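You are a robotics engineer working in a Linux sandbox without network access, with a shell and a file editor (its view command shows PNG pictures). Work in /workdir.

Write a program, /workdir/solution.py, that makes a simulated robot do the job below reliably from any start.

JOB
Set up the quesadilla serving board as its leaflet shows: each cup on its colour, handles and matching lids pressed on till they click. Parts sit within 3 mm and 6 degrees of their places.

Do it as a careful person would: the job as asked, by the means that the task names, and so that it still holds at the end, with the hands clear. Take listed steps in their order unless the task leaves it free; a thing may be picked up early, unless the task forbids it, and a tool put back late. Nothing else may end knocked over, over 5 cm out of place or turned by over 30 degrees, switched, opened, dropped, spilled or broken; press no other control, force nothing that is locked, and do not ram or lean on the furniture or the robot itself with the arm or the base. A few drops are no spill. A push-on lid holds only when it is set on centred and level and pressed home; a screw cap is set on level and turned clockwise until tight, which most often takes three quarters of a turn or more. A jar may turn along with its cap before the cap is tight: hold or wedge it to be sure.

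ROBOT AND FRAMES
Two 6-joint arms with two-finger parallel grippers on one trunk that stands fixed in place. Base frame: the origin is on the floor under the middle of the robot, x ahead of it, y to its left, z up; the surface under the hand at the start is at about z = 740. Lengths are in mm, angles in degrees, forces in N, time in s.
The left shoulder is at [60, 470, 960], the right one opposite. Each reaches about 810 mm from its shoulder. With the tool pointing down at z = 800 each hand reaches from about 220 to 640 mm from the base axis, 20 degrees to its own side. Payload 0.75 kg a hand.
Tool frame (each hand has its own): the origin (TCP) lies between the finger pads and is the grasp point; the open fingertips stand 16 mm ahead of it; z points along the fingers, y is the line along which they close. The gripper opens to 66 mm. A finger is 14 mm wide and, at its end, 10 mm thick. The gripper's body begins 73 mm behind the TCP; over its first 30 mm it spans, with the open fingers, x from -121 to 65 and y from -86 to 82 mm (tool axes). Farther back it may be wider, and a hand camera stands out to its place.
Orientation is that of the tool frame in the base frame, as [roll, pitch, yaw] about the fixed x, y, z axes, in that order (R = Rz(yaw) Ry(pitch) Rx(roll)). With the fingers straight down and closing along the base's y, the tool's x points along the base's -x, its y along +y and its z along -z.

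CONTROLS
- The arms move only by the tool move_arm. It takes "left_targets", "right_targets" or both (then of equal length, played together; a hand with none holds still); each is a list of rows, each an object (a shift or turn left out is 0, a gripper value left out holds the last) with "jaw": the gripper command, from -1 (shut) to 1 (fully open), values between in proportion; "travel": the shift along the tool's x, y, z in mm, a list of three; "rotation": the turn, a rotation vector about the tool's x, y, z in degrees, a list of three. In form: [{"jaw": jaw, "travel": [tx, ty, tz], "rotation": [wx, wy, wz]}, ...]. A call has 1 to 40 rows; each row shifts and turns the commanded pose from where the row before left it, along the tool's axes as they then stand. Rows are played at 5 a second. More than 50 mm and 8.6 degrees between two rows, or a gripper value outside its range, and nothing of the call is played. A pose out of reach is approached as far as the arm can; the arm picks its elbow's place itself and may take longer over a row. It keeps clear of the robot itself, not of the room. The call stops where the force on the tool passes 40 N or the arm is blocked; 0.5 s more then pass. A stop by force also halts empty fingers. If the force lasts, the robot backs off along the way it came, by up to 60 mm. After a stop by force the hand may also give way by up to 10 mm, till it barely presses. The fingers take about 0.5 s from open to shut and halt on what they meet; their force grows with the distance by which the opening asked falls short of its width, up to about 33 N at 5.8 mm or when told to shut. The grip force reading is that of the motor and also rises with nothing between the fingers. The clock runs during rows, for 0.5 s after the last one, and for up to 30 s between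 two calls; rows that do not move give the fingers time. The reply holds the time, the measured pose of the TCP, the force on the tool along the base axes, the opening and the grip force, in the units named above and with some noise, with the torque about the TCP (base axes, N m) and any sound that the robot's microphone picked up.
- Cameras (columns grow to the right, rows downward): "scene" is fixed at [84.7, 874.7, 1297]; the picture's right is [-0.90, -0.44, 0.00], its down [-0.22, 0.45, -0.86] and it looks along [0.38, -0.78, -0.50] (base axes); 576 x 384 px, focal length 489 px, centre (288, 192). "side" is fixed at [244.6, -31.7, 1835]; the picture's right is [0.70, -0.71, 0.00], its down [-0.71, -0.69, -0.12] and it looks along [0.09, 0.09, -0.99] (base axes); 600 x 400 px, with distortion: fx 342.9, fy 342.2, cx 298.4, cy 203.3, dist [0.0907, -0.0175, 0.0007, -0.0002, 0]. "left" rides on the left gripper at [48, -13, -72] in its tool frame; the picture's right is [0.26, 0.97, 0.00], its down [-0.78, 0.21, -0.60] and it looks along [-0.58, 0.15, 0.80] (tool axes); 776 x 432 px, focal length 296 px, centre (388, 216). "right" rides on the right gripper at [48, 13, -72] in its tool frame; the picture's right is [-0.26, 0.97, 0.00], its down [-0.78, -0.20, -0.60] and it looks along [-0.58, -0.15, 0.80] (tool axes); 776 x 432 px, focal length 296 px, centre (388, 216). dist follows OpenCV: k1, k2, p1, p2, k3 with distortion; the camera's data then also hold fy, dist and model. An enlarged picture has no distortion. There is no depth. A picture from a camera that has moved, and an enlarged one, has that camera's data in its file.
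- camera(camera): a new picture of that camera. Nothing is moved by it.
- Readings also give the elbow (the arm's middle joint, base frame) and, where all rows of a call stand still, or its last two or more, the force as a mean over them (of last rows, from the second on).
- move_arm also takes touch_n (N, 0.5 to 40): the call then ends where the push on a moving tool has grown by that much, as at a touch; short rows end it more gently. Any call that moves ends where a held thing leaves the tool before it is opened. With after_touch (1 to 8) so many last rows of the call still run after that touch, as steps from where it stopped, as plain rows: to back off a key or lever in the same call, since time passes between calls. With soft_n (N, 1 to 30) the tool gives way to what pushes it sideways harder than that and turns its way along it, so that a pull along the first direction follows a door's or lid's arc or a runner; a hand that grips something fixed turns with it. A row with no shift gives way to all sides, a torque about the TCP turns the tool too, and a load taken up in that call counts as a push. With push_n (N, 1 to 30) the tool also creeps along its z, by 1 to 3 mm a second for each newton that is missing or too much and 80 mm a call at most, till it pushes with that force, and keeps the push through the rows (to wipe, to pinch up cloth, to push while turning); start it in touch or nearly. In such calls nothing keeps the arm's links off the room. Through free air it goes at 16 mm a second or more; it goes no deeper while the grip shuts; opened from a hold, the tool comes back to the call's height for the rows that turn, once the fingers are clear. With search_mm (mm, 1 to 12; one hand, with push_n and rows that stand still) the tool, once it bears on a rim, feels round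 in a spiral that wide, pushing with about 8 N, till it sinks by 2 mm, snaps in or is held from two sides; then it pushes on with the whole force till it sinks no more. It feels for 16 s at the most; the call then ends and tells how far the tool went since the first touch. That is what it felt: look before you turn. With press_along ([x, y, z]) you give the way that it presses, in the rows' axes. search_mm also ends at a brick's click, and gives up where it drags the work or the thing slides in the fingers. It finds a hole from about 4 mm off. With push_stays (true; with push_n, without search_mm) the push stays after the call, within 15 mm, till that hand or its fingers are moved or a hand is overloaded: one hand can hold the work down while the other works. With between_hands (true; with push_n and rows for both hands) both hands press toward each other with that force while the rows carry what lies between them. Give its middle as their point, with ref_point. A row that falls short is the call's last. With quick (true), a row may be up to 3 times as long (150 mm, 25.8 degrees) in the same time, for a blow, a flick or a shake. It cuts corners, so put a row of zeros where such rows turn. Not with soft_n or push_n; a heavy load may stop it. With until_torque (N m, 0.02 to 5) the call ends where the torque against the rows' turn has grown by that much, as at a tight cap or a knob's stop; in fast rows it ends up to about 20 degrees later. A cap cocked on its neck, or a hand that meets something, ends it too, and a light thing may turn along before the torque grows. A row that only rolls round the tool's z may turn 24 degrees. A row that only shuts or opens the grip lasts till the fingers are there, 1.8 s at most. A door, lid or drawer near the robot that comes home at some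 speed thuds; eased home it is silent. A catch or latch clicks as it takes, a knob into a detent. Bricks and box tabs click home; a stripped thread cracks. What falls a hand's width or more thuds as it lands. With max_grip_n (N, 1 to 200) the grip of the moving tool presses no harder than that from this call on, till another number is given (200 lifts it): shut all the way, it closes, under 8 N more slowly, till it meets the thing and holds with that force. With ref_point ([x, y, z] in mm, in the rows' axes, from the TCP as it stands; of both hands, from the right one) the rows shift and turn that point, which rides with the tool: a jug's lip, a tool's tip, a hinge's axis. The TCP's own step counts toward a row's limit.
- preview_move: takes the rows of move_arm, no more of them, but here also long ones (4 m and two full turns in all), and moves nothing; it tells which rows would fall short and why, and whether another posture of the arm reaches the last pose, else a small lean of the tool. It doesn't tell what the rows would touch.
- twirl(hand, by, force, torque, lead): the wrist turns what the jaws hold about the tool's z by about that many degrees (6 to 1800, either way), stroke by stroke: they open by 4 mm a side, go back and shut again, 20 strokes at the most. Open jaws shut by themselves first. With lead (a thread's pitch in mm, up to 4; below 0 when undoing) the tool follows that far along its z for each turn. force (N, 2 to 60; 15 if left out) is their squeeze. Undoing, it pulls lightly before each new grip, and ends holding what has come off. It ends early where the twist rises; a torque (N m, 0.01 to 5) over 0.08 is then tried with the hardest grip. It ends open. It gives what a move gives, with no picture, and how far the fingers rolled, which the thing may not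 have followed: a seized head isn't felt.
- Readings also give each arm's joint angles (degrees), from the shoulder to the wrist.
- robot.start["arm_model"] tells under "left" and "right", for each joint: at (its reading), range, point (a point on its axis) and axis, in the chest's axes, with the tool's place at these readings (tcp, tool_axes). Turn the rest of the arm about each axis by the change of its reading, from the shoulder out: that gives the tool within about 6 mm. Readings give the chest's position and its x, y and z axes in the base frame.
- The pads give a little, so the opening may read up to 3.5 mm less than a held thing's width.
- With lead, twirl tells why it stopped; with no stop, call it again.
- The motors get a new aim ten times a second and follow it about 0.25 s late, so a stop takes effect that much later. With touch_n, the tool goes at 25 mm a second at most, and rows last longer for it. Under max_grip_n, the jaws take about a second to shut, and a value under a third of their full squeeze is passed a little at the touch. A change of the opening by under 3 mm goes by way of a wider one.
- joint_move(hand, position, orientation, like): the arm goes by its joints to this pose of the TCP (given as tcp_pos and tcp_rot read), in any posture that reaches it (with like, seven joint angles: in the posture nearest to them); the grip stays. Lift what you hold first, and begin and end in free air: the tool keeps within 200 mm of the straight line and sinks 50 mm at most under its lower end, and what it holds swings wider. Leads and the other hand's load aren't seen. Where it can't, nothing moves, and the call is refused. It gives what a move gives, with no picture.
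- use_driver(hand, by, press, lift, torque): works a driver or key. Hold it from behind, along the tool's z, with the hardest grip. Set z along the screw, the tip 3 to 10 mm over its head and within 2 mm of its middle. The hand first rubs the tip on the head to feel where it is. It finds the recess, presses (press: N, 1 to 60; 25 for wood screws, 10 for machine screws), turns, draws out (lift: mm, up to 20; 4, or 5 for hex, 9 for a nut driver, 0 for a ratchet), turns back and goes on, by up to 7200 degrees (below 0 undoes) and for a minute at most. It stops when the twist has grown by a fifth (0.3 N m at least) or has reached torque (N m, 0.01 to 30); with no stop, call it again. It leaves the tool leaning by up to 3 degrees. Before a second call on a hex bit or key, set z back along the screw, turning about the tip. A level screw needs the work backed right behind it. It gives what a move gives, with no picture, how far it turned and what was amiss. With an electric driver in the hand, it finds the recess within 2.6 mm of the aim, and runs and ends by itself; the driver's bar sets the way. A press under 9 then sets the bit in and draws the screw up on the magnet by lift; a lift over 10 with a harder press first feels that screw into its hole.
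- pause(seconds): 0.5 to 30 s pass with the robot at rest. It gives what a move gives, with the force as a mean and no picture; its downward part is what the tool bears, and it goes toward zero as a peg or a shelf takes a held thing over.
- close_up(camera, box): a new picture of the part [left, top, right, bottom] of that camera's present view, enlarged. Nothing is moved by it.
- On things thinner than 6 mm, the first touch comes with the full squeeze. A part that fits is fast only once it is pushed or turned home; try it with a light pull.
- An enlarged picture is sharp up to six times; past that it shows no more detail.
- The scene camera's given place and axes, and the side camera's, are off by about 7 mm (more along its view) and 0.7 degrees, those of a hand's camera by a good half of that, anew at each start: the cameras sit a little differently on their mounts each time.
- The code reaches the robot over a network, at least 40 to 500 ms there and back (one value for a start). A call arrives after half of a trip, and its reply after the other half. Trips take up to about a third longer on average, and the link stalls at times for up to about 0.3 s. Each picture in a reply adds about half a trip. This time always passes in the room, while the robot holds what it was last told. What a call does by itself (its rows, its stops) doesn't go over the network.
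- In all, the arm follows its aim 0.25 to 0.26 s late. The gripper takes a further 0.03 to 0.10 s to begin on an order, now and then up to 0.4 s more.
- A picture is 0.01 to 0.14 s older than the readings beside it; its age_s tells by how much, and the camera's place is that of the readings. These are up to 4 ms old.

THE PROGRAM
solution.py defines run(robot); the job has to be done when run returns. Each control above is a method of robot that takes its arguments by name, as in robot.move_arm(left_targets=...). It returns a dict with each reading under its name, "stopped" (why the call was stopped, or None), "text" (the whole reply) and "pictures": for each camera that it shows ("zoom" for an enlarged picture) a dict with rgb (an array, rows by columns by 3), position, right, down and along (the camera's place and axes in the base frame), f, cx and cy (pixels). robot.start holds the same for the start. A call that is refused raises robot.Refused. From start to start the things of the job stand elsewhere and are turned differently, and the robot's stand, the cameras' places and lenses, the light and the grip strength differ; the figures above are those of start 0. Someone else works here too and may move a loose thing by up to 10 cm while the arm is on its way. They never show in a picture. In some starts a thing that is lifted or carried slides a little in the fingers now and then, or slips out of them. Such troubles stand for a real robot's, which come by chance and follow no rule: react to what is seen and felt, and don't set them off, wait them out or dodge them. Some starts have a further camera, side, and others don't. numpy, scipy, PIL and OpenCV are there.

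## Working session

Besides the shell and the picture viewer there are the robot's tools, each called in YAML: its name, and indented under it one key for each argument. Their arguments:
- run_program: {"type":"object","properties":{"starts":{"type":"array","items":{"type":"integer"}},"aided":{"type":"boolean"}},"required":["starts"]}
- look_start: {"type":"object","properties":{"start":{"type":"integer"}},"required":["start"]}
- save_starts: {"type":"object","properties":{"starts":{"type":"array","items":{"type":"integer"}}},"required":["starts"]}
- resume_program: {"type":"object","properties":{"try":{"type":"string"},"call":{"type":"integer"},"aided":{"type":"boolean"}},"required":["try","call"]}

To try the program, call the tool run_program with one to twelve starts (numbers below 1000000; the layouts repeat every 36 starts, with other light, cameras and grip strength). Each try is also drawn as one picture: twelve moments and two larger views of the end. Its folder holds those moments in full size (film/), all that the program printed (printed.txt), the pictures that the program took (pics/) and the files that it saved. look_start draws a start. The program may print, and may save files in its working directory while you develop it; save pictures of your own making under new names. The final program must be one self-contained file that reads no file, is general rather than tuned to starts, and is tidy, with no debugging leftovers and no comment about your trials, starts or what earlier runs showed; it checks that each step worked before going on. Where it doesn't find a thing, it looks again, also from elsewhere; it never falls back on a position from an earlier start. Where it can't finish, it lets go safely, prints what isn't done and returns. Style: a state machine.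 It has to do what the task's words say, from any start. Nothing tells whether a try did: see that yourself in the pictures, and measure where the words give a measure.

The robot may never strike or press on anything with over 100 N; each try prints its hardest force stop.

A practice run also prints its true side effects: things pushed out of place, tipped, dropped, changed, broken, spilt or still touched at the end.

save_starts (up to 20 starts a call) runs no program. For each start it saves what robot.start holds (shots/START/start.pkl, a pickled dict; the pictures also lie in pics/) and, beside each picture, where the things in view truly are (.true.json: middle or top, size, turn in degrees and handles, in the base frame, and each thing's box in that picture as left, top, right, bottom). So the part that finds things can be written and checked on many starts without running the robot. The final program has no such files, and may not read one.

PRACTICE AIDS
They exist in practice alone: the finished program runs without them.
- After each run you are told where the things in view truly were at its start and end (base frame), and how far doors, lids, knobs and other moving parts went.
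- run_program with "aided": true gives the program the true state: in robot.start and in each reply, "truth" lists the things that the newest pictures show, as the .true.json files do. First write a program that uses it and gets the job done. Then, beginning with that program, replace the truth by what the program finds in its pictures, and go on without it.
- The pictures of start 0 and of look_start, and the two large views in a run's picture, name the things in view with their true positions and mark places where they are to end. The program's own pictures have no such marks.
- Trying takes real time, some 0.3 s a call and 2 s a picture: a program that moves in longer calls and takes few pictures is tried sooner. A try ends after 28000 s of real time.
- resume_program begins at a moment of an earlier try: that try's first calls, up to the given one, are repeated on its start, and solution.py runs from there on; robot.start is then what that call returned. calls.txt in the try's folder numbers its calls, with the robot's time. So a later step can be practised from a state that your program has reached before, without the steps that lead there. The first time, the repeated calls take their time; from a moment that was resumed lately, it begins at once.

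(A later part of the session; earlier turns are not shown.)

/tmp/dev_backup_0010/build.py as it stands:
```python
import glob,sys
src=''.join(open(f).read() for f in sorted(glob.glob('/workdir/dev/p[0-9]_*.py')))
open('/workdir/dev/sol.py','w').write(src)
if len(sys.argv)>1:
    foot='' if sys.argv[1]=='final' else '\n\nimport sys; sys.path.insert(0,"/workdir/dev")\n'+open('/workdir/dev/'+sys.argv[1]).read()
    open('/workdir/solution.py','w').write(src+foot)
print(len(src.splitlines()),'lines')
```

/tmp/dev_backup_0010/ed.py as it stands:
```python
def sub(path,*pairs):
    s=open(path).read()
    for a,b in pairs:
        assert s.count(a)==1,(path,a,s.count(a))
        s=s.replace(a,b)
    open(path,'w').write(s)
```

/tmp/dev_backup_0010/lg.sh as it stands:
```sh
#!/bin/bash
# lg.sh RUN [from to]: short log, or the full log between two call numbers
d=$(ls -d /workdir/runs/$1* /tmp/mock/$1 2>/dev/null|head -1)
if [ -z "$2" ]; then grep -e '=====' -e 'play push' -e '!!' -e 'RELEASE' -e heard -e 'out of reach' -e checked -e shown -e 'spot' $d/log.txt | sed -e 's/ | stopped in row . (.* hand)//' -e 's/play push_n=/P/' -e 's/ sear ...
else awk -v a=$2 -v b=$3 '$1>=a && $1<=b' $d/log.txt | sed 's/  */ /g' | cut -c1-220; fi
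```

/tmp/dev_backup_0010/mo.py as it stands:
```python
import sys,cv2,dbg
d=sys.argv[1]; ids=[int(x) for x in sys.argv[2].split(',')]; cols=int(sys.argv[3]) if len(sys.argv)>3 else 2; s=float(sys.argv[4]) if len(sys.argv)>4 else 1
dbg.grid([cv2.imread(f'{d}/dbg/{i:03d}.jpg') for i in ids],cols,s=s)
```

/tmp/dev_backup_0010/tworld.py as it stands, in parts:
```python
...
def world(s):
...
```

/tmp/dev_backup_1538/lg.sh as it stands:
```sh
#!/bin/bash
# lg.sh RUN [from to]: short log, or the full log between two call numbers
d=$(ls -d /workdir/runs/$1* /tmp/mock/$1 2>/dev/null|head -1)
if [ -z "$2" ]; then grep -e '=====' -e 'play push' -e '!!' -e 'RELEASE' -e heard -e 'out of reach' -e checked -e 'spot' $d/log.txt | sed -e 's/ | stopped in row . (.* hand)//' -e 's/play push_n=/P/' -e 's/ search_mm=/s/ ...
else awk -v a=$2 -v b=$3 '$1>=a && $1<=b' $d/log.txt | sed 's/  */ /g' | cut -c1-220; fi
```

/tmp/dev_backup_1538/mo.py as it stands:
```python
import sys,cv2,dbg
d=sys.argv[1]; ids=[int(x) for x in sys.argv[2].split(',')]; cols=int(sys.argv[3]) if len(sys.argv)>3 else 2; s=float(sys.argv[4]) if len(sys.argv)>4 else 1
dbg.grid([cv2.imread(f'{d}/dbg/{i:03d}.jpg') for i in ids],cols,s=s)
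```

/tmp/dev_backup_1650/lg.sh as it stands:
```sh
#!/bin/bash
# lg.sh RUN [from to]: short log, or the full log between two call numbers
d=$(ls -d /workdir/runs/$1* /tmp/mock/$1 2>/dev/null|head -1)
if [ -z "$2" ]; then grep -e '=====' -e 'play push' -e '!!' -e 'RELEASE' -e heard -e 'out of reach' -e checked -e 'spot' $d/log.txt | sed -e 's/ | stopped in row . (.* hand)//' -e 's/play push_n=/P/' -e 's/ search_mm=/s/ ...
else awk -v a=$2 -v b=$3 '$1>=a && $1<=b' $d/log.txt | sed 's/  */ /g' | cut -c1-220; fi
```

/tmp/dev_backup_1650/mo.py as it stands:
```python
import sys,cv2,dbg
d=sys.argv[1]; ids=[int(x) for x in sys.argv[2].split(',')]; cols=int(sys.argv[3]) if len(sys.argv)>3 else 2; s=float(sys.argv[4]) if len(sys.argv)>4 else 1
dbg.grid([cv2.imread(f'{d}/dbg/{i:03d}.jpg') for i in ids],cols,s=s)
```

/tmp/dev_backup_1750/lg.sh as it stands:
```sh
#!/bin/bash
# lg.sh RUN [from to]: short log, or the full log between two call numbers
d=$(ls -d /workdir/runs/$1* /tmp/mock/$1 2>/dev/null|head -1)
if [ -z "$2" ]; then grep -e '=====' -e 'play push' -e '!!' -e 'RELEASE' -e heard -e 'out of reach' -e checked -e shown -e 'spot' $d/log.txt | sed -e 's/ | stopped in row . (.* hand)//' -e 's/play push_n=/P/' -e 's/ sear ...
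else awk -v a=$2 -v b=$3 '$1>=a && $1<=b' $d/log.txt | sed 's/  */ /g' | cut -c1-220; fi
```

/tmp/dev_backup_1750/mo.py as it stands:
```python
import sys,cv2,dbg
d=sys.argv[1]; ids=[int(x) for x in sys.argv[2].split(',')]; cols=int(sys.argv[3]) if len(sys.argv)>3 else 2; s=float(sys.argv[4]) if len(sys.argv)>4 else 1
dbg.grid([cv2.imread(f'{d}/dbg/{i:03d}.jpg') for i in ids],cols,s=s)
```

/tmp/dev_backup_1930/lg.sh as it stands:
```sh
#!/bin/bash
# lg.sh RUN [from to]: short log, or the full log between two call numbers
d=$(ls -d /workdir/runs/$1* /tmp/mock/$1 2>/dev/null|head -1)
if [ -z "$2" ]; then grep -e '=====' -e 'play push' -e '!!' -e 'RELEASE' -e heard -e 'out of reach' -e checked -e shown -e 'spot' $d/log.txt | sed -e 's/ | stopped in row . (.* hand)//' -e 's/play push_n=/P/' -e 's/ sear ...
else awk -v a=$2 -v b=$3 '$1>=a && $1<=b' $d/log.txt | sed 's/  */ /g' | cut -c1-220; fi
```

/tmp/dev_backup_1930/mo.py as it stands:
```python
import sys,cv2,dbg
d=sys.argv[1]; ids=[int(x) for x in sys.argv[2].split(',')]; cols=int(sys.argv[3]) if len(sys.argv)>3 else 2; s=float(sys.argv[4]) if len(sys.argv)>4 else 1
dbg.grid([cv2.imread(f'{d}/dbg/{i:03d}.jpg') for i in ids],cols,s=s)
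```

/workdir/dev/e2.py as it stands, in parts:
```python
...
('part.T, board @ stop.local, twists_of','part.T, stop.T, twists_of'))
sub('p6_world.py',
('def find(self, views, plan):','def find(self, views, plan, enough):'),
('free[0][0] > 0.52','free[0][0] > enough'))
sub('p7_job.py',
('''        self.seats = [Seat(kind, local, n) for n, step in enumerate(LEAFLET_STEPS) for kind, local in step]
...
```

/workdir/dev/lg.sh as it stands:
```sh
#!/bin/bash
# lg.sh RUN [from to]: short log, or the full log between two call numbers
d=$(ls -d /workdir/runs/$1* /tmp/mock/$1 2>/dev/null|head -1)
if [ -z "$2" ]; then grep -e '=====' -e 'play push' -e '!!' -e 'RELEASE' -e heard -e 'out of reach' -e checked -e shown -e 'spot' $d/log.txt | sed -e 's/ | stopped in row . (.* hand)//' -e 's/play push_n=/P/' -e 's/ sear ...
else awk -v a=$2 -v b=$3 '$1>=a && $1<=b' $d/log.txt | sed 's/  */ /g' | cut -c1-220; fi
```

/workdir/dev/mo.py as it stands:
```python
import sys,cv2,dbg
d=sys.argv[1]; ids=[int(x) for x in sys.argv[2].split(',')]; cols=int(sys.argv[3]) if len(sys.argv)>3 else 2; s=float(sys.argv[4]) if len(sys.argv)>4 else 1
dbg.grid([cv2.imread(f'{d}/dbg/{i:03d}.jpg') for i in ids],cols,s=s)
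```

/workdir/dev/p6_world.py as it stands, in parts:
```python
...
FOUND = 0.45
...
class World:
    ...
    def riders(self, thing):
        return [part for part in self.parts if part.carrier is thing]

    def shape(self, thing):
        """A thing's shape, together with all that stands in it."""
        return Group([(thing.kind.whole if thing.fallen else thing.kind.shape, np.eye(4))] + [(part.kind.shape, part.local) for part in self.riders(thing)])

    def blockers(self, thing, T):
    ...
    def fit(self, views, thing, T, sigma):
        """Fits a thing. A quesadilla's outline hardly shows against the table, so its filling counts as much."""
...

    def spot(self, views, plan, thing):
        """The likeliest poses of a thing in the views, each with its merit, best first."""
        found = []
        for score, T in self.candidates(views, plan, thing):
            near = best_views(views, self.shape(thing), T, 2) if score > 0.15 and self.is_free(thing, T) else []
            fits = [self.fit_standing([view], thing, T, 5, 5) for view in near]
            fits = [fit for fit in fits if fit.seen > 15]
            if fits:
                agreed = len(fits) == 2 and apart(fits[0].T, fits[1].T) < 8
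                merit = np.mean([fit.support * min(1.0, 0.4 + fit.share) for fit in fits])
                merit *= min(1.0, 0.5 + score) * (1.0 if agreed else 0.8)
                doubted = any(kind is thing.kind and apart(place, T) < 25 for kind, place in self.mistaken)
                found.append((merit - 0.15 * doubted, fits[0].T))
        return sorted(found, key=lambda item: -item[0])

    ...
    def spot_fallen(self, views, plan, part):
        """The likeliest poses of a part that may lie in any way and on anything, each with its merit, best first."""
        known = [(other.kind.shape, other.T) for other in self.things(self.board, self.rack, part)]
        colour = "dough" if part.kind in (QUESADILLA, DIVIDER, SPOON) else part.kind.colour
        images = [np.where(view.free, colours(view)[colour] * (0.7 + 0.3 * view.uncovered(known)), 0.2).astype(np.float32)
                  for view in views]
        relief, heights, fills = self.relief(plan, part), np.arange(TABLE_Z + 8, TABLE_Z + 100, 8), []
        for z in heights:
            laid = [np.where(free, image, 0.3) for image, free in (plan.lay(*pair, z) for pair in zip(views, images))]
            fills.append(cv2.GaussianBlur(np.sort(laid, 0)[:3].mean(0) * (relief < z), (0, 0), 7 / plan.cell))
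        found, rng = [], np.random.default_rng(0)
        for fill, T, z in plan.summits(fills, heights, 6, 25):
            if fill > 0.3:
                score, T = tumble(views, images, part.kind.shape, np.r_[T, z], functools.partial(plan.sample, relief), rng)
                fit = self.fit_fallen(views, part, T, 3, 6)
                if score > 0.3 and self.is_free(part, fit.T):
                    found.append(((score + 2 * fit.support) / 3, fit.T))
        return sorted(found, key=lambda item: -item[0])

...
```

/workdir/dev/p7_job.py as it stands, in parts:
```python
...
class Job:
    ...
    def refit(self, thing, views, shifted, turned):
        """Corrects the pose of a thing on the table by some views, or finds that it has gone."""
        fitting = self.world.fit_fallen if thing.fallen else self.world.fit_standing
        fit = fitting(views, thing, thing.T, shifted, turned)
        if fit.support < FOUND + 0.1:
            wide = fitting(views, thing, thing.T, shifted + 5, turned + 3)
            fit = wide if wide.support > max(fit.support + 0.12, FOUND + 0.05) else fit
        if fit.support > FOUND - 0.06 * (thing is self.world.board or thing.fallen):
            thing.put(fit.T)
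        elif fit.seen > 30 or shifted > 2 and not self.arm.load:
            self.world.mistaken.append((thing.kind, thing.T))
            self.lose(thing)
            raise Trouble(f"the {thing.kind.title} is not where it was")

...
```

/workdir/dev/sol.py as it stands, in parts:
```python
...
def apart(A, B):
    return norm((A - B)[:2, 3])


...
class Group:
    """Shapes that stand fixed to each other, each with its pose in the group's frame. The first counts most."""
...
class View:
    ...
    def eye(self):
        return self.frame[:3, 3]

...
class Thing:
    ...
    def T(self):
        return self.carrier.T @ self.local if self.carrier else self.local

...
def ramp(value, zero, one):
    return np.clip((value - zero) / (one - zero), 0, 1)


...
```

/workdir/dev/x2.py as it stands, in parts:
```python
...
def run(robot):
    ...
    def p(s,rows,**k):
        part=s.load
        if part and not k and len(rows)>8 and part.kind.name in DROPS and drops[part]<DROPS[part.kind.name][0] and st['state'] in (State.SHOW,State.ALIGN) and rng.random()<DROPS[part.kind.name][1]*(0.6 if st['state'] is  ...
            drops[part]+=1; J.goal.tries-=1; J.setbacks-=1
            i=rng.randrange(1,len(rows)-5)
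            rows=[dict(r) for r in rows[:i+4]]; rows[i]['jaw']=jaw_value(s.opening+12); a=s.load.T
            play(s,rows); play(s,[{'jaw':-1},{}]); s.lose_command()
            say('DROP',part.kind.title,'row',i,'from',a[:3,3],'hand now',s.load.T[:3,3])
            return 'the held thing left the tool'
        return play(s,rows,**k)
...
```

run_program:
  starts: [108,109,110,111]
  aided: true

```text
start 108: the program ran to its end; ended at 797 s after 336 calls; force stops 0; side effects: none; picture: runs/027_start108/film.png
truly, at the start (base frame, mm): serving board middle [411.0, 115.0, 757.0], turned -90.0 degrees; divider middle [377.0, 463.0, 769.0], turned -87.0 degrees; divider middle [379.0, 434.0, 769.0], turned -87.0 degrees; divider middle [380.0, 404.0, 769.0], turned -87.0 degrees; divider middle [382.0, 374.0, 769.0], turned -87.0 degrees; divider middle [384.0, 344.0, 769.0], turned -87.0 degrees; dip spoon middle [298.0, 449.0, 786.0], turned -87.0 degrees; dip spoon middle [301.0, 399.0, 786.0], turned -87.0 degrees; dip spoon middle [303.0, 349.0, 786.0], turned -87.0 degrees; toasted quesadilla middle [582.0, 441.0, 770.0], turned -100.0 degrees; toasted quesadilla middle [576.0, 408.0, 770.0], turned -100.0 degrees; toasted quesadilla middle [569.0, 374.0, 770.0], turned -100.0 degrees; toasted quesadilla middle [632.0, 104.0, 766.0], turned 169.0 degrees; salsa cup middle [529.0, -165.0, 757.0], turned -138.0 degrees; sour cream cup middle [424.0, -180.0, 757.0], turned 140.0 degrees; guacamole cup middle [301.0, -278.0, 757.0], turned 14.0 degrees
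truly, at the end (base frame, mm): serving board middle [411.0, 115.0, 757.0], turned -90.0 degrees; divider middle [377.0, 463.0, 769.0], turned -87.0 degrees; divider middle [379.0, 434.0, 769.0], turned -87.0 degrees; divider middle [380.0, 404.0, 769.0], turned -87.0 degrees; divider middle [382.0, 374.0, 769.0], turned -87.0 degrees; divider middle [384.0, 344.0, 769.0], turned -87.0 degrees; dip spoon middle [298.0, 449.0, 786.0], turned -87.0 degrees; dip spoon middle [301.0, 399.0, 786.0], turned -87.0 degrees; dip spoon middle [303.0, 349.0, 786.0], turned -87.0 degrees; toasted quesadilla middle [582.0, 441.0, 770.0], turned -100.0 degrees; toasted quesadilla middle [576.0, 408.0, 770.0], turned -100.0 degrees; toasted quesadilla middle [569.0, 374.0, 770.0], turned -100.0 degrees; toasted quesadilla middle [632.0, 104.0, 766.0], turned 169.0 degrees; salsa cup middle [349.0, 63.0, 772.0], turned -49.0 degrees; sour cream cup middle [411.0, 61.0, 772.0], turned -132.0 degrees; guacamole cup middle [474.0, 61.0, 772.0], turned -45.0 degrees
64 ALIGN: the right arm did not get there: the held thing left the tool
109 SHOW: the left arm did not get there: the held thing left the tool
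171 ALIGN: the right arm did not get there: the held thing left the tool
195 ALIGN: the right arm did not get there: the held thing left the tool
250 ALIGN: the right arm did not get there: the held thing left the tool
287 ALIGN: the left arm did not get there: the held thing left the tool
336 336 calls 541

start 109: the program ran to its end; ended at 555 s after 300 calls; force stops 0; side effects: none; picture: runs/027_start109/film.png
truly, at the start (base frame, mm): serving board middle [389.0, -75.0, 757.0], turned -86.0 degrees; divider middle [367.0, 263.0, 769.0], turned -83.0 degrees; divider middle [371.0, 233.0, 769.0], turned -83.0 degrees; divider middle [374.0, 204.0, 769.0], turned -83.0 degrees; divider middle [378.0, 174.0, 769.0], turned -83.0 degrees; divider middle [381.0, 144.0, 769.0], turned -83.0 degrees; dip spoon middle [289.0, 244.0, 786.0], turned -83.0 degrees; dip spoon middle [295.0, 194.0, 786.0], turned -83.0 degrees; dip spoon middle [301.0, 144.0, 786.0], turned -83.0 degrees; toasted quesadilla middle [465.0, 224.0, 766.0], turned 0.0 degrees; toasted quesadilla middle [591.0, 87.0, 766.0], turned 87.0 degrees; toasted quesadilla middle [556.0, 182.0, 770.0], turned -93.0 degrees; toasted quesadilla middle [554.0, 148.0, 770.0], turned -93.0 degrees; salsa cup middle [466.0, -403.0, 757.0], turned -32.0 degrees; sour cream cup middle [591.0, -103.0, 757.0], turned 26.0 degrees; guacamole cup middle [453.0, -311.0, 757.0], turned -36.0 degrees
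truly, at the end (base frame, mm): serving board middle [389.0, -76.0, 757.0], turned -86.0 degrees; divider middle [367.0, 263.0, 769.0], turned -83.0 degrees; divider middle [371.0, 233.0, 769.0], turned -83.0 degrees; divider middle [374.0, 204.0, 769.0], turned -83.0 degrees; divider middle [378.0, 174.0, 769.0], turned -83.0 degrees; divider middle [381.0, 144.0, 769.0], turned -83.0 degrees; toasted quesadilla middle [465.0, 224.0, 766.0], turned 0.0 degrees; toasted quesadilla middle [591.0, 87.0, 766.0], turned 87.0 degrees; toasted quesadilla middle [556.0, 182.0, 770.0], turned -93.0 degrees; toasted quesadilla middle [554.0, 148.0, 770.0], turned -93.0 degrees; salsa cup middle [330.0, -134.0, 772.0], turned 116.0 degrees; sour cream cup middle [393.0, -129.0, 772.0], turned 69.0 degrees; guacamole cup middle [456.0, -124.0, 772.0], turned -57.0 degrees; red lid middle [627.0, -430.0, 752.0], turned 21.0 degrees; white lid middle [336.0, -474.0, 752.0], turned -109.0 degrees; green lid middle [349.0, -328.0, 752.0], turned -96.0 degrees
64 ALIGN: the right arm did not get there: the held thing left the tool
88 ALIGN: the right arm did not get there: the held thing left the tool
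151 ALIGN: the right arm did not get there: the held thing left the tool
175 ALIGN: the right arm did not get there: the held thing left the tool
233 ALIGN: the right arm did not get there: the held thing left the tool
259 ALIGN: the right arm did not get there: the held thing left the tool
300 300 calls 411

start 110: the program ran to its end; ended at 691 s after 390 calls; force stops 0; side effects: none; picture: runs/027_start110/film.png
truly, at the start (base frame, mm): serving board middle [381.0, -93.0, 757.0], turned -88.0 degrees; divider middle [381.0, 258.0, 769.0], turned -81.0 degrees; divider middle [385.0, 228.0, 769.0], turned -81.0 degrees; divider middle [390.0, 199.0, 769.0], turned -81.0 degrees; divider middle [395.0, 169.0, 769.0], turned -81.0 degrees; divider middle [399.0, 139.0, 769.0], turned -81.0 degrees; dip spoon middle [303.0, 236.0, 786.0], turned -81.0 degrees; dip spoon middle [311.0, 187.0, 786.0], turned -81.0 degrees; dip spoon middle [319.0, 137.0, 786.0], turned -81.0 degrees; toasted quesadilla middle [586.0, 220.0, 770.0], turned -93.0 degrees; toasted quesadilla middle [528.0, -12.0, 766.0], turned 1.0 degrees; toasted quesadilla middle [497.0, 162.0, 766.0], turned 4.0 degrees; toasted quesadilla middle [581.0, 118.0, 770.0], turned -93.0 degrees; salsa cup middle [420.0, -402.0, 757.0], turned 147.0 degrees; sour cream cup middle [699.0, -349.0, 757.0], turned 46.0 degrees; guacamole cup middle [501.0, -520.0, 757.0], turned 111.0 degrees
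truly, at the end (base frame, mm): serving board middle [381.0, -93.0, 757.0], turned -88.0 degrees; divider middle [381.0, 258.0, 769.0], turned -81.0 degrees; divider middle [385.0, 228.0, 769.0], turned -81.0 degrees; divider middle [390.0, 199.0, 769.0], turned -81.0 degrees; divider middle [395.0, 169.0, 769.0], turned -81.0 degrees; divider middle [399.0, 139.0, 769.0], turned -81.0 degrees; dip spoon middle [303.0, 236.0, 786.0], turned -81.0 degrees; dip spoon middle [311.0, 187.0, 786.0], turned -81.0 degrees; dip spoon middle [319.0, 137.0, 786.0], turned -81.0 degrees; toasted quesadilla middle [586.0, 220.0, 770.0], turned -93.0 degrees; toasted quesadilla middle [528.0, -12.0, 766.0], turned 1.0 degrees; toasted quesadilla middle [497.0, 162.0, 766.0], turned 4.0 degrees; toasted quesadilla middle [581.0, 118.0, 770.0], turned -93.0 degrees; salsa cup middle [321.0, -148.0, 772.0], turned 85.0 degrees; sour cream cup middle [699.0, -349.0, 757.0], turned 46.0 degrees; guacamole cup middle [446.0, -145.0, 772.0], turned -109.0 degrees
56 APPROACH: the red cup is not where it was
78 ALIGN: the right arm did not get there: the held thing left the tool
113 ALIGN: the right arm did not get there: the held thing left the tool
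164 APPROACH: the white cup is not where it was
177 APPROACH: the white cup is not where it was
190 APPROACH: the white cup is not where it was
203 APPROACH: the white cup is not where it was
216 APPROACH: the white cup is not where it was
229 APPROACH: the white cup is not where it was
242 APPROACH: the white cup is not where it was
255 APPROACH: the white cup is not where it was
268 APPROACH: the white cup is not where it was
281 APPROACH: the white cup is not where it was
294 APPROACH: the white cup is not where it was
307 APPROACH: the white cup is not where it was
328 ALIGN: the right arm did not get there: the held thing left the tool
352 ALIGN: the right arm did not get there: the held thing left the tool
387 Not done: a white cup is not in its place.
390 390 calls 481

start 111: the program ran to its end; ended at 674 s after 362 calls; force stops 0; side effects: none; picture: runs/027_start111/film.png
truly, at the start (base frame, mm): serving board middle [395.0, -80.0, 757.0], turned -90.0 degrees; divider middle [392.0, 251.0, 769.0], turned -87.0 degrees; divider middle [394.0, 221.0, 769.0], turned -87.0 degrees; divider middle [396.0, 191.0, 769.0], turned -87.0 degrees; divider middle [397.0, 161.0, 769.0], turned -87.0 degrees; divider middle [399.0, 131.0, 769.0], turned -87.0 degrees; dip spoon middle [313.0, 236.0, 786.0], turned -87.0 degrees; dip spoon middle [316.0, 186.0, 786.0], turned -87.0 degrees; dip spoon middle [319.0, 136.0, 786.0], turned -87.0 degrees; toasted quesadilla middle [570.0, -40.0, 766.0], turned -28.0 degrees; toasted quesadilla middle [663.0, 225.0, 766.0], turned -140.0 degrees; toasted quesadilla middle [515.0, 173.0, 770.0], turned -95.0 degrees; toasted quesadilla middle [587.0, 60.0, 766.0], turned -62.0 degrees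; salsa cup middle [459.0, -341.0, 757.0], turned 105.0 degrees; sour cream cup middle [595.0, -172.0, 757.0], turned -111.0 degrees; guacamole cup middle [305.0, -281.0, 757.0], turned -7.0 degrees
truly, at the end (base frame, mm): serving board middle [395.0, -80.0, 757.0], turned -90.0 degrees; divider middle [392.0, 251.0, 769.0], turned -87.0 degrees; divider middle [394.0, 221.0, 769.0], turned -87.0 degrees; divider middle [396.0, 191.0, 769.0], turned -87.0 degrees; divider middle [397.0, 161.0, 769.0], turned -87.0 degrees; divider middle [399.0, 131.0, 769.0], turned -87.0 degrees; dip spoon middle [313.0, 236.0, 786.0], turned -87.0 degrees; dip spoon middle [316.0, 186.0, 786.0], turned -87.0 degrees; dip spoon middle [319.0, 136.0, 786.0], turned -87.0 degrees; toasted quesadilla middle [570.0, -40.0, 766.0], turned -28.0 degrees; toasted quesadilla middle [663.0, 225.0, 766.0], turned -140.0 degrees; toasted quesadilla middle [515.0, 173.0, 770.0], turned -95.0 degrees; toasted quesadilla middle [587.0, 60.0, 766.0], turned -62.0 degrees; salsa cup middle [332.0, -133.0, 772.0], turned 146.0 degrees; sour cream cup middle [395.0, -133.0, 772.0], turned -94.0 degrees; guacamole cup middle [459.0, -134.0, 772.0], turned -74.0 degrees
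64 ALIGN: the right arm did not get there: the held thing left the tool
88 ALIGN: the right arm did not get there: the held thing left the tool
145 ALIGN: the right arm did not get there: the held thing left the tool
169 ALIGN: the right arm did not get there: the held thing left the tool
203 ALIGN: the right arm did not get there: the held thing left the tool
310 SHOW: the left arm did not get there: the held thing left the tool
362 362 calls 488
```

```bash
cd /workdir/dev; for s in 108 109 110 111; do echo == $s; grep -e spot_fallen -e PASS_ON -e both -e '====' -e '!!' /workdir/runs/027_start$s/log.txt | sed -e 's/TRUE.*//' -e 's/  */ /g' | grep -v 'left the tool' | cut -c1-110 | head -28; done;  bash lg.sh 027_start110 160 180 | grep -v move
```

```text
== 108
52 ===== red cup from [ 526.5 -167.5 739.4] to [ 54.0 -63.0] right cost 0.5 lean 16 open 66
76 spot_fallen red cup 0.47[ 527.0 -168.9 765.8] lean 155 0.45[ 527.3 -168.9 765.6] lean 155 0.45[ 527.6 -169.
76 ===== red cup from [ 520.6 -165.8 781.0] to [ 54.0 -63.0] right cost 0.4 lean 165 open 66
86 -- PASS_ON
93 both 9 sup 0.44 seen 195 [-0.6 3.4 -3.2 4.2 -1.0 -0.2]
95 both 10 sup 0.37 seen 193 [-0.8 -0.0 0.4 1.0 0.2 0.7]
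121 spot_fallen red cup 0.66[472.6 7.4 780.3] lean 3 0.65[472.6 7.4 780.3] lean 3 0.65[472.5 7.4 780.4] lean 3
121 ===== red cup from [472.0 8.2 763.6] to [ 54.0 -63.0] right cost 1.0 lean 24 open 66
157 ===== green cup from [ 297.0 -279.1 739.1] to [54.0 63.0] right cost 3.2 lean 32 open 66
183 spot_fallen green cup 0.62[ 363.5 -146.7 757.2] lean 1 0.62[ 363.5 -146.7 757.1] lean 0 0.61[ 363.5 -146.6
183 ===== green cup from [ 363.2 -146.6 740.4] to [54.0 63.0] right cost 2.7 lean 32 open 66
207 spot_fallen green cup 0.68[ 361.2 -152.5 757.0] lean 0 0.68[ 361.1 -152.4 756.9] lean 0 0.67[ 361.1 -152.6
207 ===== green cup from [ 361.4 -152.6 740.2] to [54.0 63.0] left cost 4.0 lean 40 open 66
233 ===== white cup from [ 420.5 -182.0 739.4] to [54.0 0.0] right cost 1.7 lean 24 open 66
262 spot_fallen white cup 0.74[410.9 3.3 781.3] lean 0 0.41[686.2 173.5 766.2] lean 44 0.41[688.5 322.4 769.4]
262 ===== white cup from [411.1 3.3 764.5] to [54.0 0.0] left cost 0.4 lean 8 open 66
299 spot_fallen white cup 0.70[412.5 66.6 780.8] lean 28 0.46[680.5 311.0 767.8] lean 147 0.45[685.6 196.9 769
299 ===== white cup from [416.3 73.6 766.0] to [54.0 0.0] left cost 2.3 lean 24 open 66
336 !! 336 calls 541
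== 109
52 ===== red cup from [ 467.6 -398.8 739.9] to [ 54.0 -63.0] right cost 0.0 lean 0 open 66
76 spot_fallen red cup 0.66[ 451.2 -381.1 757.3] lean 1 0.66[ 451.1 -381.1 757.3] lean 1 0.66[ 451.1 -381.1 75
76 ===== red cup from [ 450.8 -381.1 740.5] to [ 54.0 -63.0] right cost 0.0 lean 0 open 66
102 spot_fallen red cup 0.74[ 353.6 -190.7 780.9] lean 1 0.74[ 353.6 -190.7 780.9] lean 1 0.74[ 353.6 -190.7 7
102 ===== red cup from [ 353.2 -190.5 764.1] to [ 54.0 -63.0] right cost 0.6 lean 16 open 66
137 ===== white cup from [588.4 -98.3 739.6] to [54.0 0.0] right cost 1.6 lean 24 open 66
163 spot_fallen white cup 0.44[673.9 4.2 769.8] lean 109 0.41[667.8 91.5 766.3] lean 52 0.40[667.8 91.5 766.3]
163 ===== white cup from [537.2 -94.4 738.9] to [54.0 0.0] right cost 0.6 lean 16 open 66
187 spot_fallen white cup 0.71[ 485.0 -106.0 780.6] lean 0 0.40[666.0 94.7 766.2] lean 53 0.40[680.3 -0.1 765.
187 ===== white cup from [ 484.9 -105.9 763.8] to [54.0 0.0] right cost 0.5 lean 0 open 66
219 ===== green cup from [ 452.5 -308.0 739.2] to [54.0 63.0] right cost 0.0 lean 0 open 66
245 spot_fallen green cup 0.71[ 452.4 -287.1 757.1] lean 0 0.71[ 452.4 -287.1 757.1] lean 0 0.71[ 452.4 -287.1
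245 ===== green cup from [ 452.1 -287.0 740.3] to [54.0 63.0] right cost 0.0 lean 0 open 66
273 ===== green cup from [ 453.5 -120.8 754.9] to [54.0 63.0] right cost 0.4 lean 16 open 66
300 !! 300 calls 411
== 110
52 ===== red cup from [ 415.5 -400.9 740.1] to [ 54.0 -63.0] right cost 0.0 lean 0 open 66
56 !! APPROACH: the red cup is not where it was
65 ===== red cup from [ 329.4 -411.1 739.6] to [ 54.0 -63.0] right cost 0.4 lean 0 open 66
92 spot_fallen red cup 0.69[ 317.9 -224.1 780.9] lean 1 0.69[ 317.8 -224.1 780.9] lean 1 0.69[ 317.9 -224.1 78
92 ===== red cup from [ 317.5 -223.9 764.1] to [ 54.0 -63.0] right cost 0.0 lean 0 open 66
125 spot_fallen red cup 0.68[ 399.7 -105.9 781.3] lean 1 0.68[ 399.7 -106.0 781.2] lean 1 0.68[ 399.7 -106.0 7
125 ===== red cup from [ 399.5 -106.4 764.5] to [ 54.0 -63.0] right cost 0.5 lean 16 open 66
158 ===== white cup from [ 698.1 -349.1 741.4] to [54.0 0.0] right cost 2.2 lean 32 open 66
164 !! APPROACH: the white cup is not where it was
173 ===== white cup from [ 696.2 -348.3 740.6] to [54.0 0.0] right cost 2.2 lean 32 open 66
177 !! APPROACH: the white cup is not where it was
186 ===== white cup from [ 696.2 -348.1 740.8] to [54.0 0.0] right cost 2.2 lean 32 open 66
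190 !! APPROACH: the white cup is not where it was
199 ===== white cup from [ 696.0 -348.1 740.7] to [54.0 0.0] right cost 2.2 lean 32 open 66
203 !! APPROACH: the white cup is not where it was
212 ===== white cup from [ 696.2 -348.1 740.5] to [54.0 0.0] right cost 2.2 lean 32 open 66
216 !! APPROACH: the white cup is not where it was
225 ===== white cup from [ 696.2 -348.0 740.5] to [54.0 0.0] right cost 2.2 lean 32 open 66
229 !! APPROACH: the white cup is not where it was
238 ===== white cup from [ 696.2 -348.1 740.6] to [54.0 0.0] right cost 2.2 lean 32 open 66
242 !! APPROACH: the white cup is not where it was
251 ===== white cup from [ 696.2 -348.0 740.4] to [54.0 0.0] right cost 2.2 lean 32 open 66
255 !! APPROACH: the white cup is not where it was
264 ===== white cup from [ 696.1 -348.2 740.5] to [54.0 0.0] right cost 2.2 lean 32 open 66
268 !! APPROACH: the white cup is not where it was
277 ===== white cup from [ 696.0 -348.1 740.7] to [54.0 0.0] right cost 2.2 lean 32 open 66
281 !! APPROACH: the white cup is not where it was
290 ===== white cup from [ 696.1 -348.3 740.6] to [54.0 0.0] right cost 2.2 lean 32 open 66
== 111
52 ===== red cup from [ 457.1 -339.9 740.3] to [ 54.0 -63.0] right cost 0.0 lean 0 open 66
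76 spot_fallen red cup 0.62[ 429.3 -296.8 757.0] lean 0 0.62[ 429.2 -296.8 757.0] lean 0 0.47[ 427.8 -296.8 76
76 ===== red cup from [ 429.1 -296.8 740.2] to [ 54.0 -63.0] right cost 0.0 lean 0 open 66
100 spot_fallen red cup 0.70[ 428.0 -297.2 757.3] lean 1 0.69[ 428.0 -297.2 757.2] lean 1 0.69[ 428.0 -297.2 7
100 ===== red cup from [ 427.6 -297.2 740.5] to [ 54.0 -63.0] right cost 0.7 lean 16 open 66
130 ===== white cup from [ 593.5 -170.9 739.8] to [54.0 0.0] right cost 0.7 lean 16 open 66
157 spot_fallen white cup 0.39[693.5 6.5 768.2] lean 98 0.38[692.6 5.9 768.2] lean 99 0.32[ 618.1 -173.2 763.2
157 ===== green cup from [ 302.9 -281.8 739.5] to [54.0 63.0] right cost 0.3 lean 0 open 66
181 spot_fallen white cup 0.39[694.2 6.0 763.7] lean 79 0.39[694.2 6.0 763.6] lean 79 0.35[ 721.1 -109.1 791.5
181 spot_fallen green cup 0.67[ 376.0 -208.0 786.0] lean 14 0.66[ 376.0 -208.0 786.0] lean 14 0.66[ 376.0 -208
181 ===== green cup from [ 372.9 -210.9 769.8] to [54.0 63.0] right cost 0.0 lean 0 open 66
215 spot_fallen white cup 0.39[694.4 9.9 763.5] lean 77 0.36[697.8 11.1 763.2] lean 78 0.31[ 707.5 -105.1 795.
215 spot_fallen green cup 0.77[424.6 -92.7 781.3] lean 0 0.77[424.6 -92.7 781.3] lean 0 0.77[424.6 -92.7 781.3
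215 ===== green cup from [424.7 -92.9 764.5] to [54.0 63.0] right cost 0.4 lean 16 open 66
258 spot_fallen white cup 0.41[ 635.2 -121.5 792.9] lean 150 0.39[ 663.7 -131.0 775.5] lean 28 0.29[ 631.9 -17
266 spot_fallen white cup 0.36[697.6 10.3 767.3] lean 95 0.35[694.6 5.4 764.1] lean 83 0.29[725.4 -40.2 816.1]
274 spot_fallen white cup 0.54[ 623.0 -175.4 758.9] lean 177 0.53[ 621.6 -175.9 760.5] lean 172 0.29[ 606.5 -1
274 ===== white cup from [ 622.2 -175.6 775.7] to [54.0 0.0] right cost 0.8 lean 150 open 66
286 -- PASS_ON
294 both 69 sup 0.43 seen 189 [-1.8 -0.0 1.6 2.0 2.4 -3.2]
296 both 70 sup 0.42 seen 190 [ 0.2 -0.6 0.2 0.2 0.1 -0.3]
322 spot_fallen white cup 0.73[415.3 56.3 787.5] lean 21 0.44[ 685.7 -141.7 767.9] lean 146 0.40[ 685.1 -162.9
322 ===== white cup from [421.2 57.8 771.9] to [54.0 0.0] right cost 0.5 lean 8 open 66
362 !! 362 calls 488
162 fit 33 white cup sup 0.54 seen 128 share 1.00 d [-1.8 -0.2 1.5 -0.0 -0.1 -0.0] at [ 696.3 -349.3 741.5]
162 fit 34 white cup sup 0.54 seen 128 share 1.00 d [-1.8 -0.2 1.5 -0.0 -0.1 -0.0] at [ 696.3 -349.3 741.5]
164 fit 35 white cup sup 0.37 seen 126 share 1.00 d [-0.1 0.1 1.6 -0.0 -0.1 0.0] at [ 696.2 -349.2 741.6]
164 fit 36 white cup sup 0.37 seen 126 share 1.00 d [ 0.1 0.0 1.6 -0.0 -0.1 0.0] at [ 696.4 -349.3 741.6]
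164 !! APPROACH: the white cup is not where it was
164 -- RECOVER
167 -- SEARCH
173 spot white cup 0.64(696,-348,0) 0.21(773,-108,0) 0.18(763,-585,0) 0.17(556,-582,0) 0.16(710,-585,0) 0.15(718,-236,0) 0.14(714,-525,0)
173 ===== white cup from [ 696.2 -348.3 740.6] to [54.0 0.0] right cost 2.2 lean 32 open 66
175 fit 37 white cup sup 0.58 seen 128 share 1.00 d [ 0.3 -1.0 1.3 -0.0 -0.1 0.0] at [ 696.5 -349.3 741.3]
177 fit 38 white cup sup 0.39 seen 126 share 1.00 d [ 1.2 -0.6 2.0 -0.0 -0.1 -0.0] at [ 697.7 -349.9 742.0]
177 fit 39 white cup sup 0.38 seen 126 share 1.00 d [ 1.7 -0.8 1.8 -0.0 -0.0 -0.0] at [ 698.2 -350.0 741.8]
177 !! APPROACH: the white cup is not where it was
177 -- RECOVER
180 -- SEARCH
```

```bash
cd /workdir/dev; python mo.py /workdir/runs/027_start110 33,35 2 1; cp /tmp/m.png /tmp/m1.png; python mo.py /workdir/runs/027_start108 9,10 2 1; python - <<E
import cv2,numpy as np
cv2.imwrite('/tmp/m.png',np.vstack([cv2.imread('/tmp/m1.png'),cv2.imread('/tmp/m.png')]))
E
```

```text
(no output)
```

View /tmp/m.png

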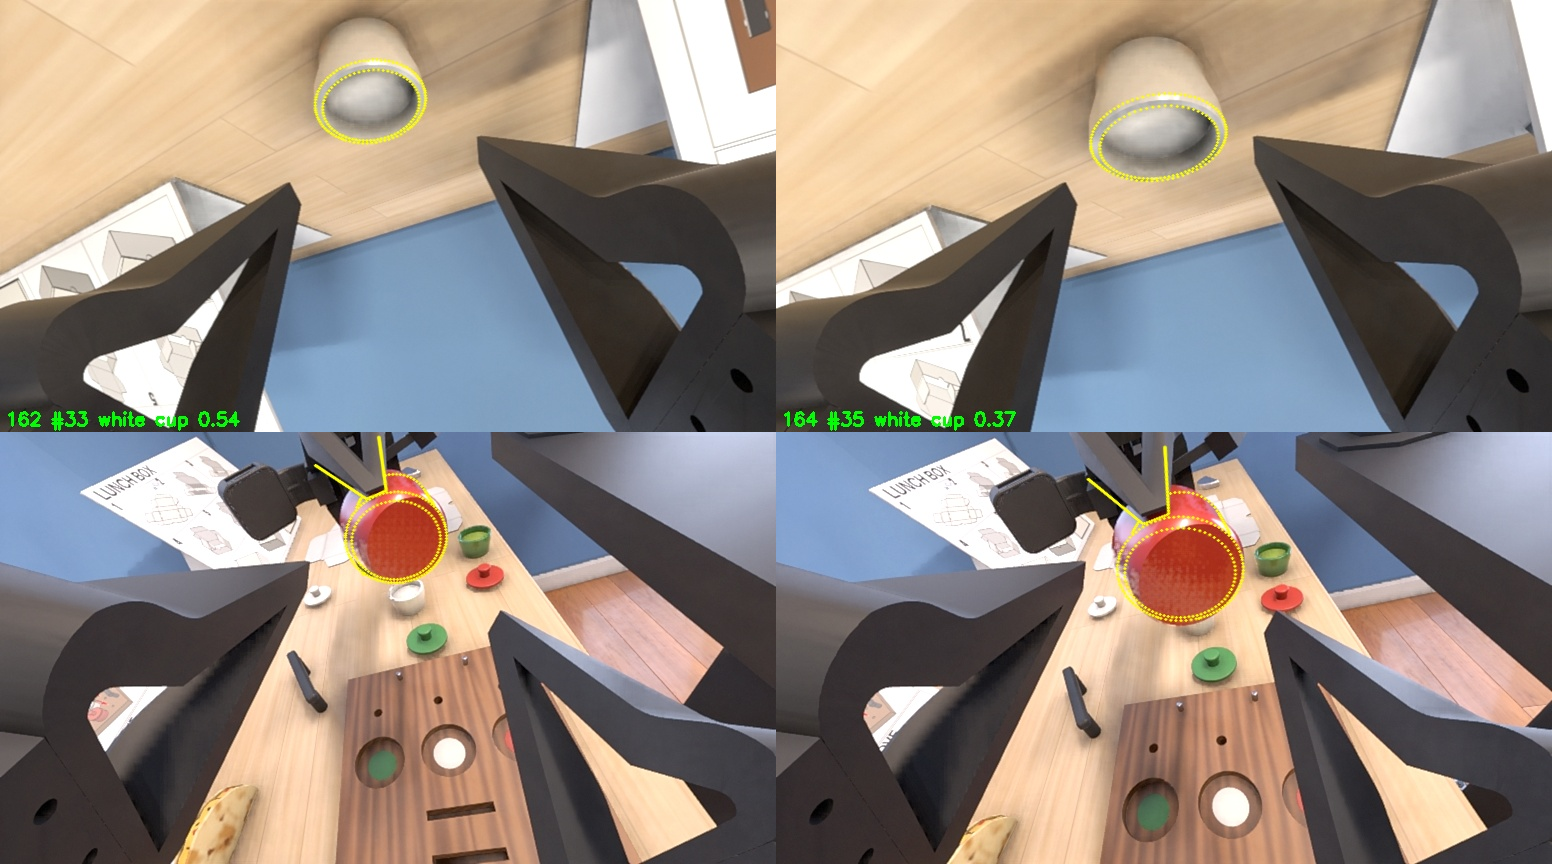

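```bash
cd /workdir/runs; for f in 0{19,20,21,22,23,24,25}_*/log.txt; do grep -B2 'is not where it was' $f | grep ' fit ' | awk -v f=${f:0:12} '{s=""; for(i=4;i<=NF&&$i!="seen";i++) s=s" "$i; print f,$1,s,$(i+1)}' | paste - - | awk '{$1=$1};1' | cut -c1-90; done | awk '{print}' | head -60; python - <<'E'
import glob,re,collections,numpy as np
D=collections.defaultdict(list)
for f in glob.glob('/workdir/runs/02[2-7]_*/log.txt'):
    st=None; last={}
    for l in open(f):
        if '=====' in l: st='A'; last={}
        elif ' -- GRASP' in l:
            for n,(k,s) in last.items(): D[k].append(s)
            st=None
        elif ' -- ' in l: st=None
        m=re.match(r'(\d+) fit \d+ (.*) sup ([\d.]+)',l)
        if m and st: last[(m[1],m[2])]=(m[2],max(float(m[3]),last.get((m[1],m[2]),(0,0))[1]))
for k,v in D.items(): print(k,len(v),np.sort(v)[:8],np.median(v))
E
```

```text
019_start3/l 339 green cup sup 0.18 130 019_start3/l 622 spoon sup 0.87 40
019_start3/l 622 rack sup 0.00 0 019_start3/l 640 spoon sup 0.55 43
019_start3/l 640 rack sup 0.00 0 019_start3/l 698 spoon sup 0.77 45
019_start3/l 698 rack sup 0.36 301 019_start3/l 796 spoon sup 0.80 41
019_start3/l 796 rack sup 0.10 127
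020_start16/ 735 quesadilla sup 0.45 352
021_start11/ 285 red cup sup 0.12 128
021_start12/ 817 quesadilla sup 0.23 202
022_start37/ 386 green lid sup 0.02 97
022_start38/ 385 white lid sup 0.15 96
022_start39/ 277 red cup sup 0.04 133
023_start46/ 1004 board sup 0.45 443
023_start48/ 456 spoon sup 0.68 57 023_start48/ 456 board sup 0.42 176
023_start49/ 666 spoon sup 0.93 40 023_start49/ 666 rack sup 0.00 0
023_start49/ 684 spoon sup 0.96 37 023_start49/ 684 rack sup 0.00 0
023_start49/ 808 spoon sup 0.95 35 023_start49/ 808 rack sup 0.00 0
023_start49/ 826 spoon sup 0.93 43 023_start49/ 826 rack sup 0.00 0
023_start49/ 844 spoon sup 0.89 46 023_start49/ 844 rack sup 0.00 0
023_start49/ 862 spoon sup 0.88 47 023_start49/ 862 rack sup 0.00 0
023_start49/ 880 spoon sup 0.95 37 023_start49/ 880 rack sup 0.00 0
023_start49/ 898 spoon sup 0.94 38 023_start49/ 898 rack sup 0.00 0
023_start49/ 916 spoon sup 0.84 45 023_start49/ 916 rack sup 0.00 0
023_start49/ 934 spoon sup 0.91 43 023_start49/ 934 rack sup 0.00 0
023_start49/ 952 spoon sup 0.91 41 023_start49/ 952 rack sup 0.00 0
023_start49/ 970 spoon sup 0.89 39 023_start49/ 970 rack sup 0.00 0
023_start49/ 988 spoon sup 0.85 45 023_start49/ 988 rack sup 0.00 0
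023_start50/ 367 green cup sup 0.16 129 023_start50/ 769 board sup 0.45 605
023_start51/ 274 divider sup 0.92 62 023_start51/ 274 board sup 0.42 115
023_start51/ 303 divider sup 0.92 44 023_start51/ 303 rack sup 0.22 135
023_start52/ 610 spoon sup 0.53 54 023_start52/ 610 board sup 0.43 103
024_start80/ 302 red cup sup 0.04 129 024_start80/ 302 red cup sup 0.10 129
024_start82/ 227 board sup 0.26 108 024_start82/ 227 board sup 0.39 115
025_start74/ 273 red cup sup 0.04 131 025_start74/ 273 red cup sup 0.06 133
025_start75/ 301 white cup sup 0.09 129 025_start75/ 301 white cup sup 0.09 129
handle 156 [0.65 0.71 0.72 0.75 0.76 0.77 0.77 0.77] 0.9
rack 574 [0.68 0.68 0.69 0.69 0.7  0.7  0.7  0.71] 0.83
green cup 108 [0.5  0.5  0.53 0.56 0.57 0.57 0.57 0.58] 0.81
red cup 106 [0.46 0.56 0.56 0.58 0.59 0.6  0.6  0.63] 0.825
white cup 106 [0.47 0.5  0.51 0.54 0.63 0.63 0.63 0.64] 0.76
board 164 [0.55 0.55 0.57 0.57 0.57 0.57 0.57 0.57] 0.65
white lid 62 [0.74 0.76 0.79 0.82 0.82 0.82 0.83 0.83] 0.91
red lid 58 [0.86 0.87 0.87 0.88 0.89 0.89 0.89 0.89] 0.915
green lid 54 [0.87 0.88 0.88 0.89 0.89 0.89 0.89 0.89] 0.91
spoon 28 [0.66 0.68 0.71 0.72 0.74 0.77 0.77 0.77] 0.86
quesadilla 352 [0.46 0.46 0.5  0.51 0.57 0.59 0.6  0.6 ] 0.78
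divider 28 [0.56 0.61 0.63 0.7  0.72 0.73 0.74 0.76] 0.81
```

```bash
cd /workdir/dev; cat > e.py <<'E'
from ed import sub
sub('p7_job.py',("""        if fit.support > FOUND - 0.06 * (thing is self.world.board or thing.fallen):
""","""        allowance = 0.06 if thing is self.world.board or thing.fallen else 0.13 * (thing.kind.name == "cup")
        if fit.support > FOUND - allowance - 0.03 * min(self.world.doubts(thing.kind, thing.T), 3):
"""))
sub('p6_world.py',("""                doubted = any(kind is thing.kind and apart(place, T) < 25 for kind, place in self.mistaken)
                found.append((merit - 0.15 * doubted, fits[0].T))
""","""                found.append((merit - 0.15 * bool(self.doubts(thing.kind, T)), fits[0].T))
"""),
("""    def spot(self, views""","""    def doubts(self, kind, T):
        \"\"\"How often a thing that was thought to be at about this pose was not seen there.\"\"\"
        return sum(other is kind and apart(place, T) < 25 for other, place in self.mistaken)

    def spot(self, views"""),
("""                    found.append(((score + 2 * fit.support) / 3, fit.T))
""","""                    at_leaflet = ramp(fit.T[0, 3], 640, 680)
                    found.append(((score + 2 * fit.support) / 3 - 0.08 * (at_leaflet + bool(self.doubts(part.kind, fit.T))), fit.T))
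"""),
("""        return Group([(thing.kind.whole if thing.fallen else thing.kind.shape, np.eye(4))] + [(part.kind.shape, part.local) for part in self.riders(thing)])
""","""        own = thing.kind.whole if thing.fallen else thing.kind.shape
        return Group([(own, np.eye(4))] + [(part.kind.shape, part.local) for part in self.riders(thing)])
"""))
sub('x2.py',("rows[:i+4]","rows[:i+2]"))
E
python e.py; cat > mode.py <<'E'
if int(os.getcwd().split('start')[-1])%8<5: STEPS=(1,5); DROPS={'quesadilla':(2,0.7)}
else: STEPS=(4,); DROPS={'spoon':(1,0.9)}
E
python build.py x2.py; export OMP_NUM_THREADS=1;  timeout 550 python mock.py 2 "steps=(2,),seed=3,lying=1,slips={1:60},pics=True" | head -20
```

```text
2202 lines
   mock 63 SLIP red cup
   mock 63 lands [ 427.0 -409.0  766.0] lean 90
63 ALIGN: the red cup has left the fingers
start 2 {'seed': 3, 'lying': 1, 'slips': {1: 60}} ['handle 323.7', 'handle 235.1', 'divider 123.0', 'divider 151.4', 'divider 180.0', 'divider 208.7', 'divider 237.5', 'red lid 270.6', 'white lid 343.4', 'green lid 184.7', 'spoon 337.3', 'spoon 341.5', 'spoon 356.9', 'quesadilla 153.1', 'quesadilla 151.9', 'quesadilla 156.2', 'quesadilla 165.5'] 164 calls 29s
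```

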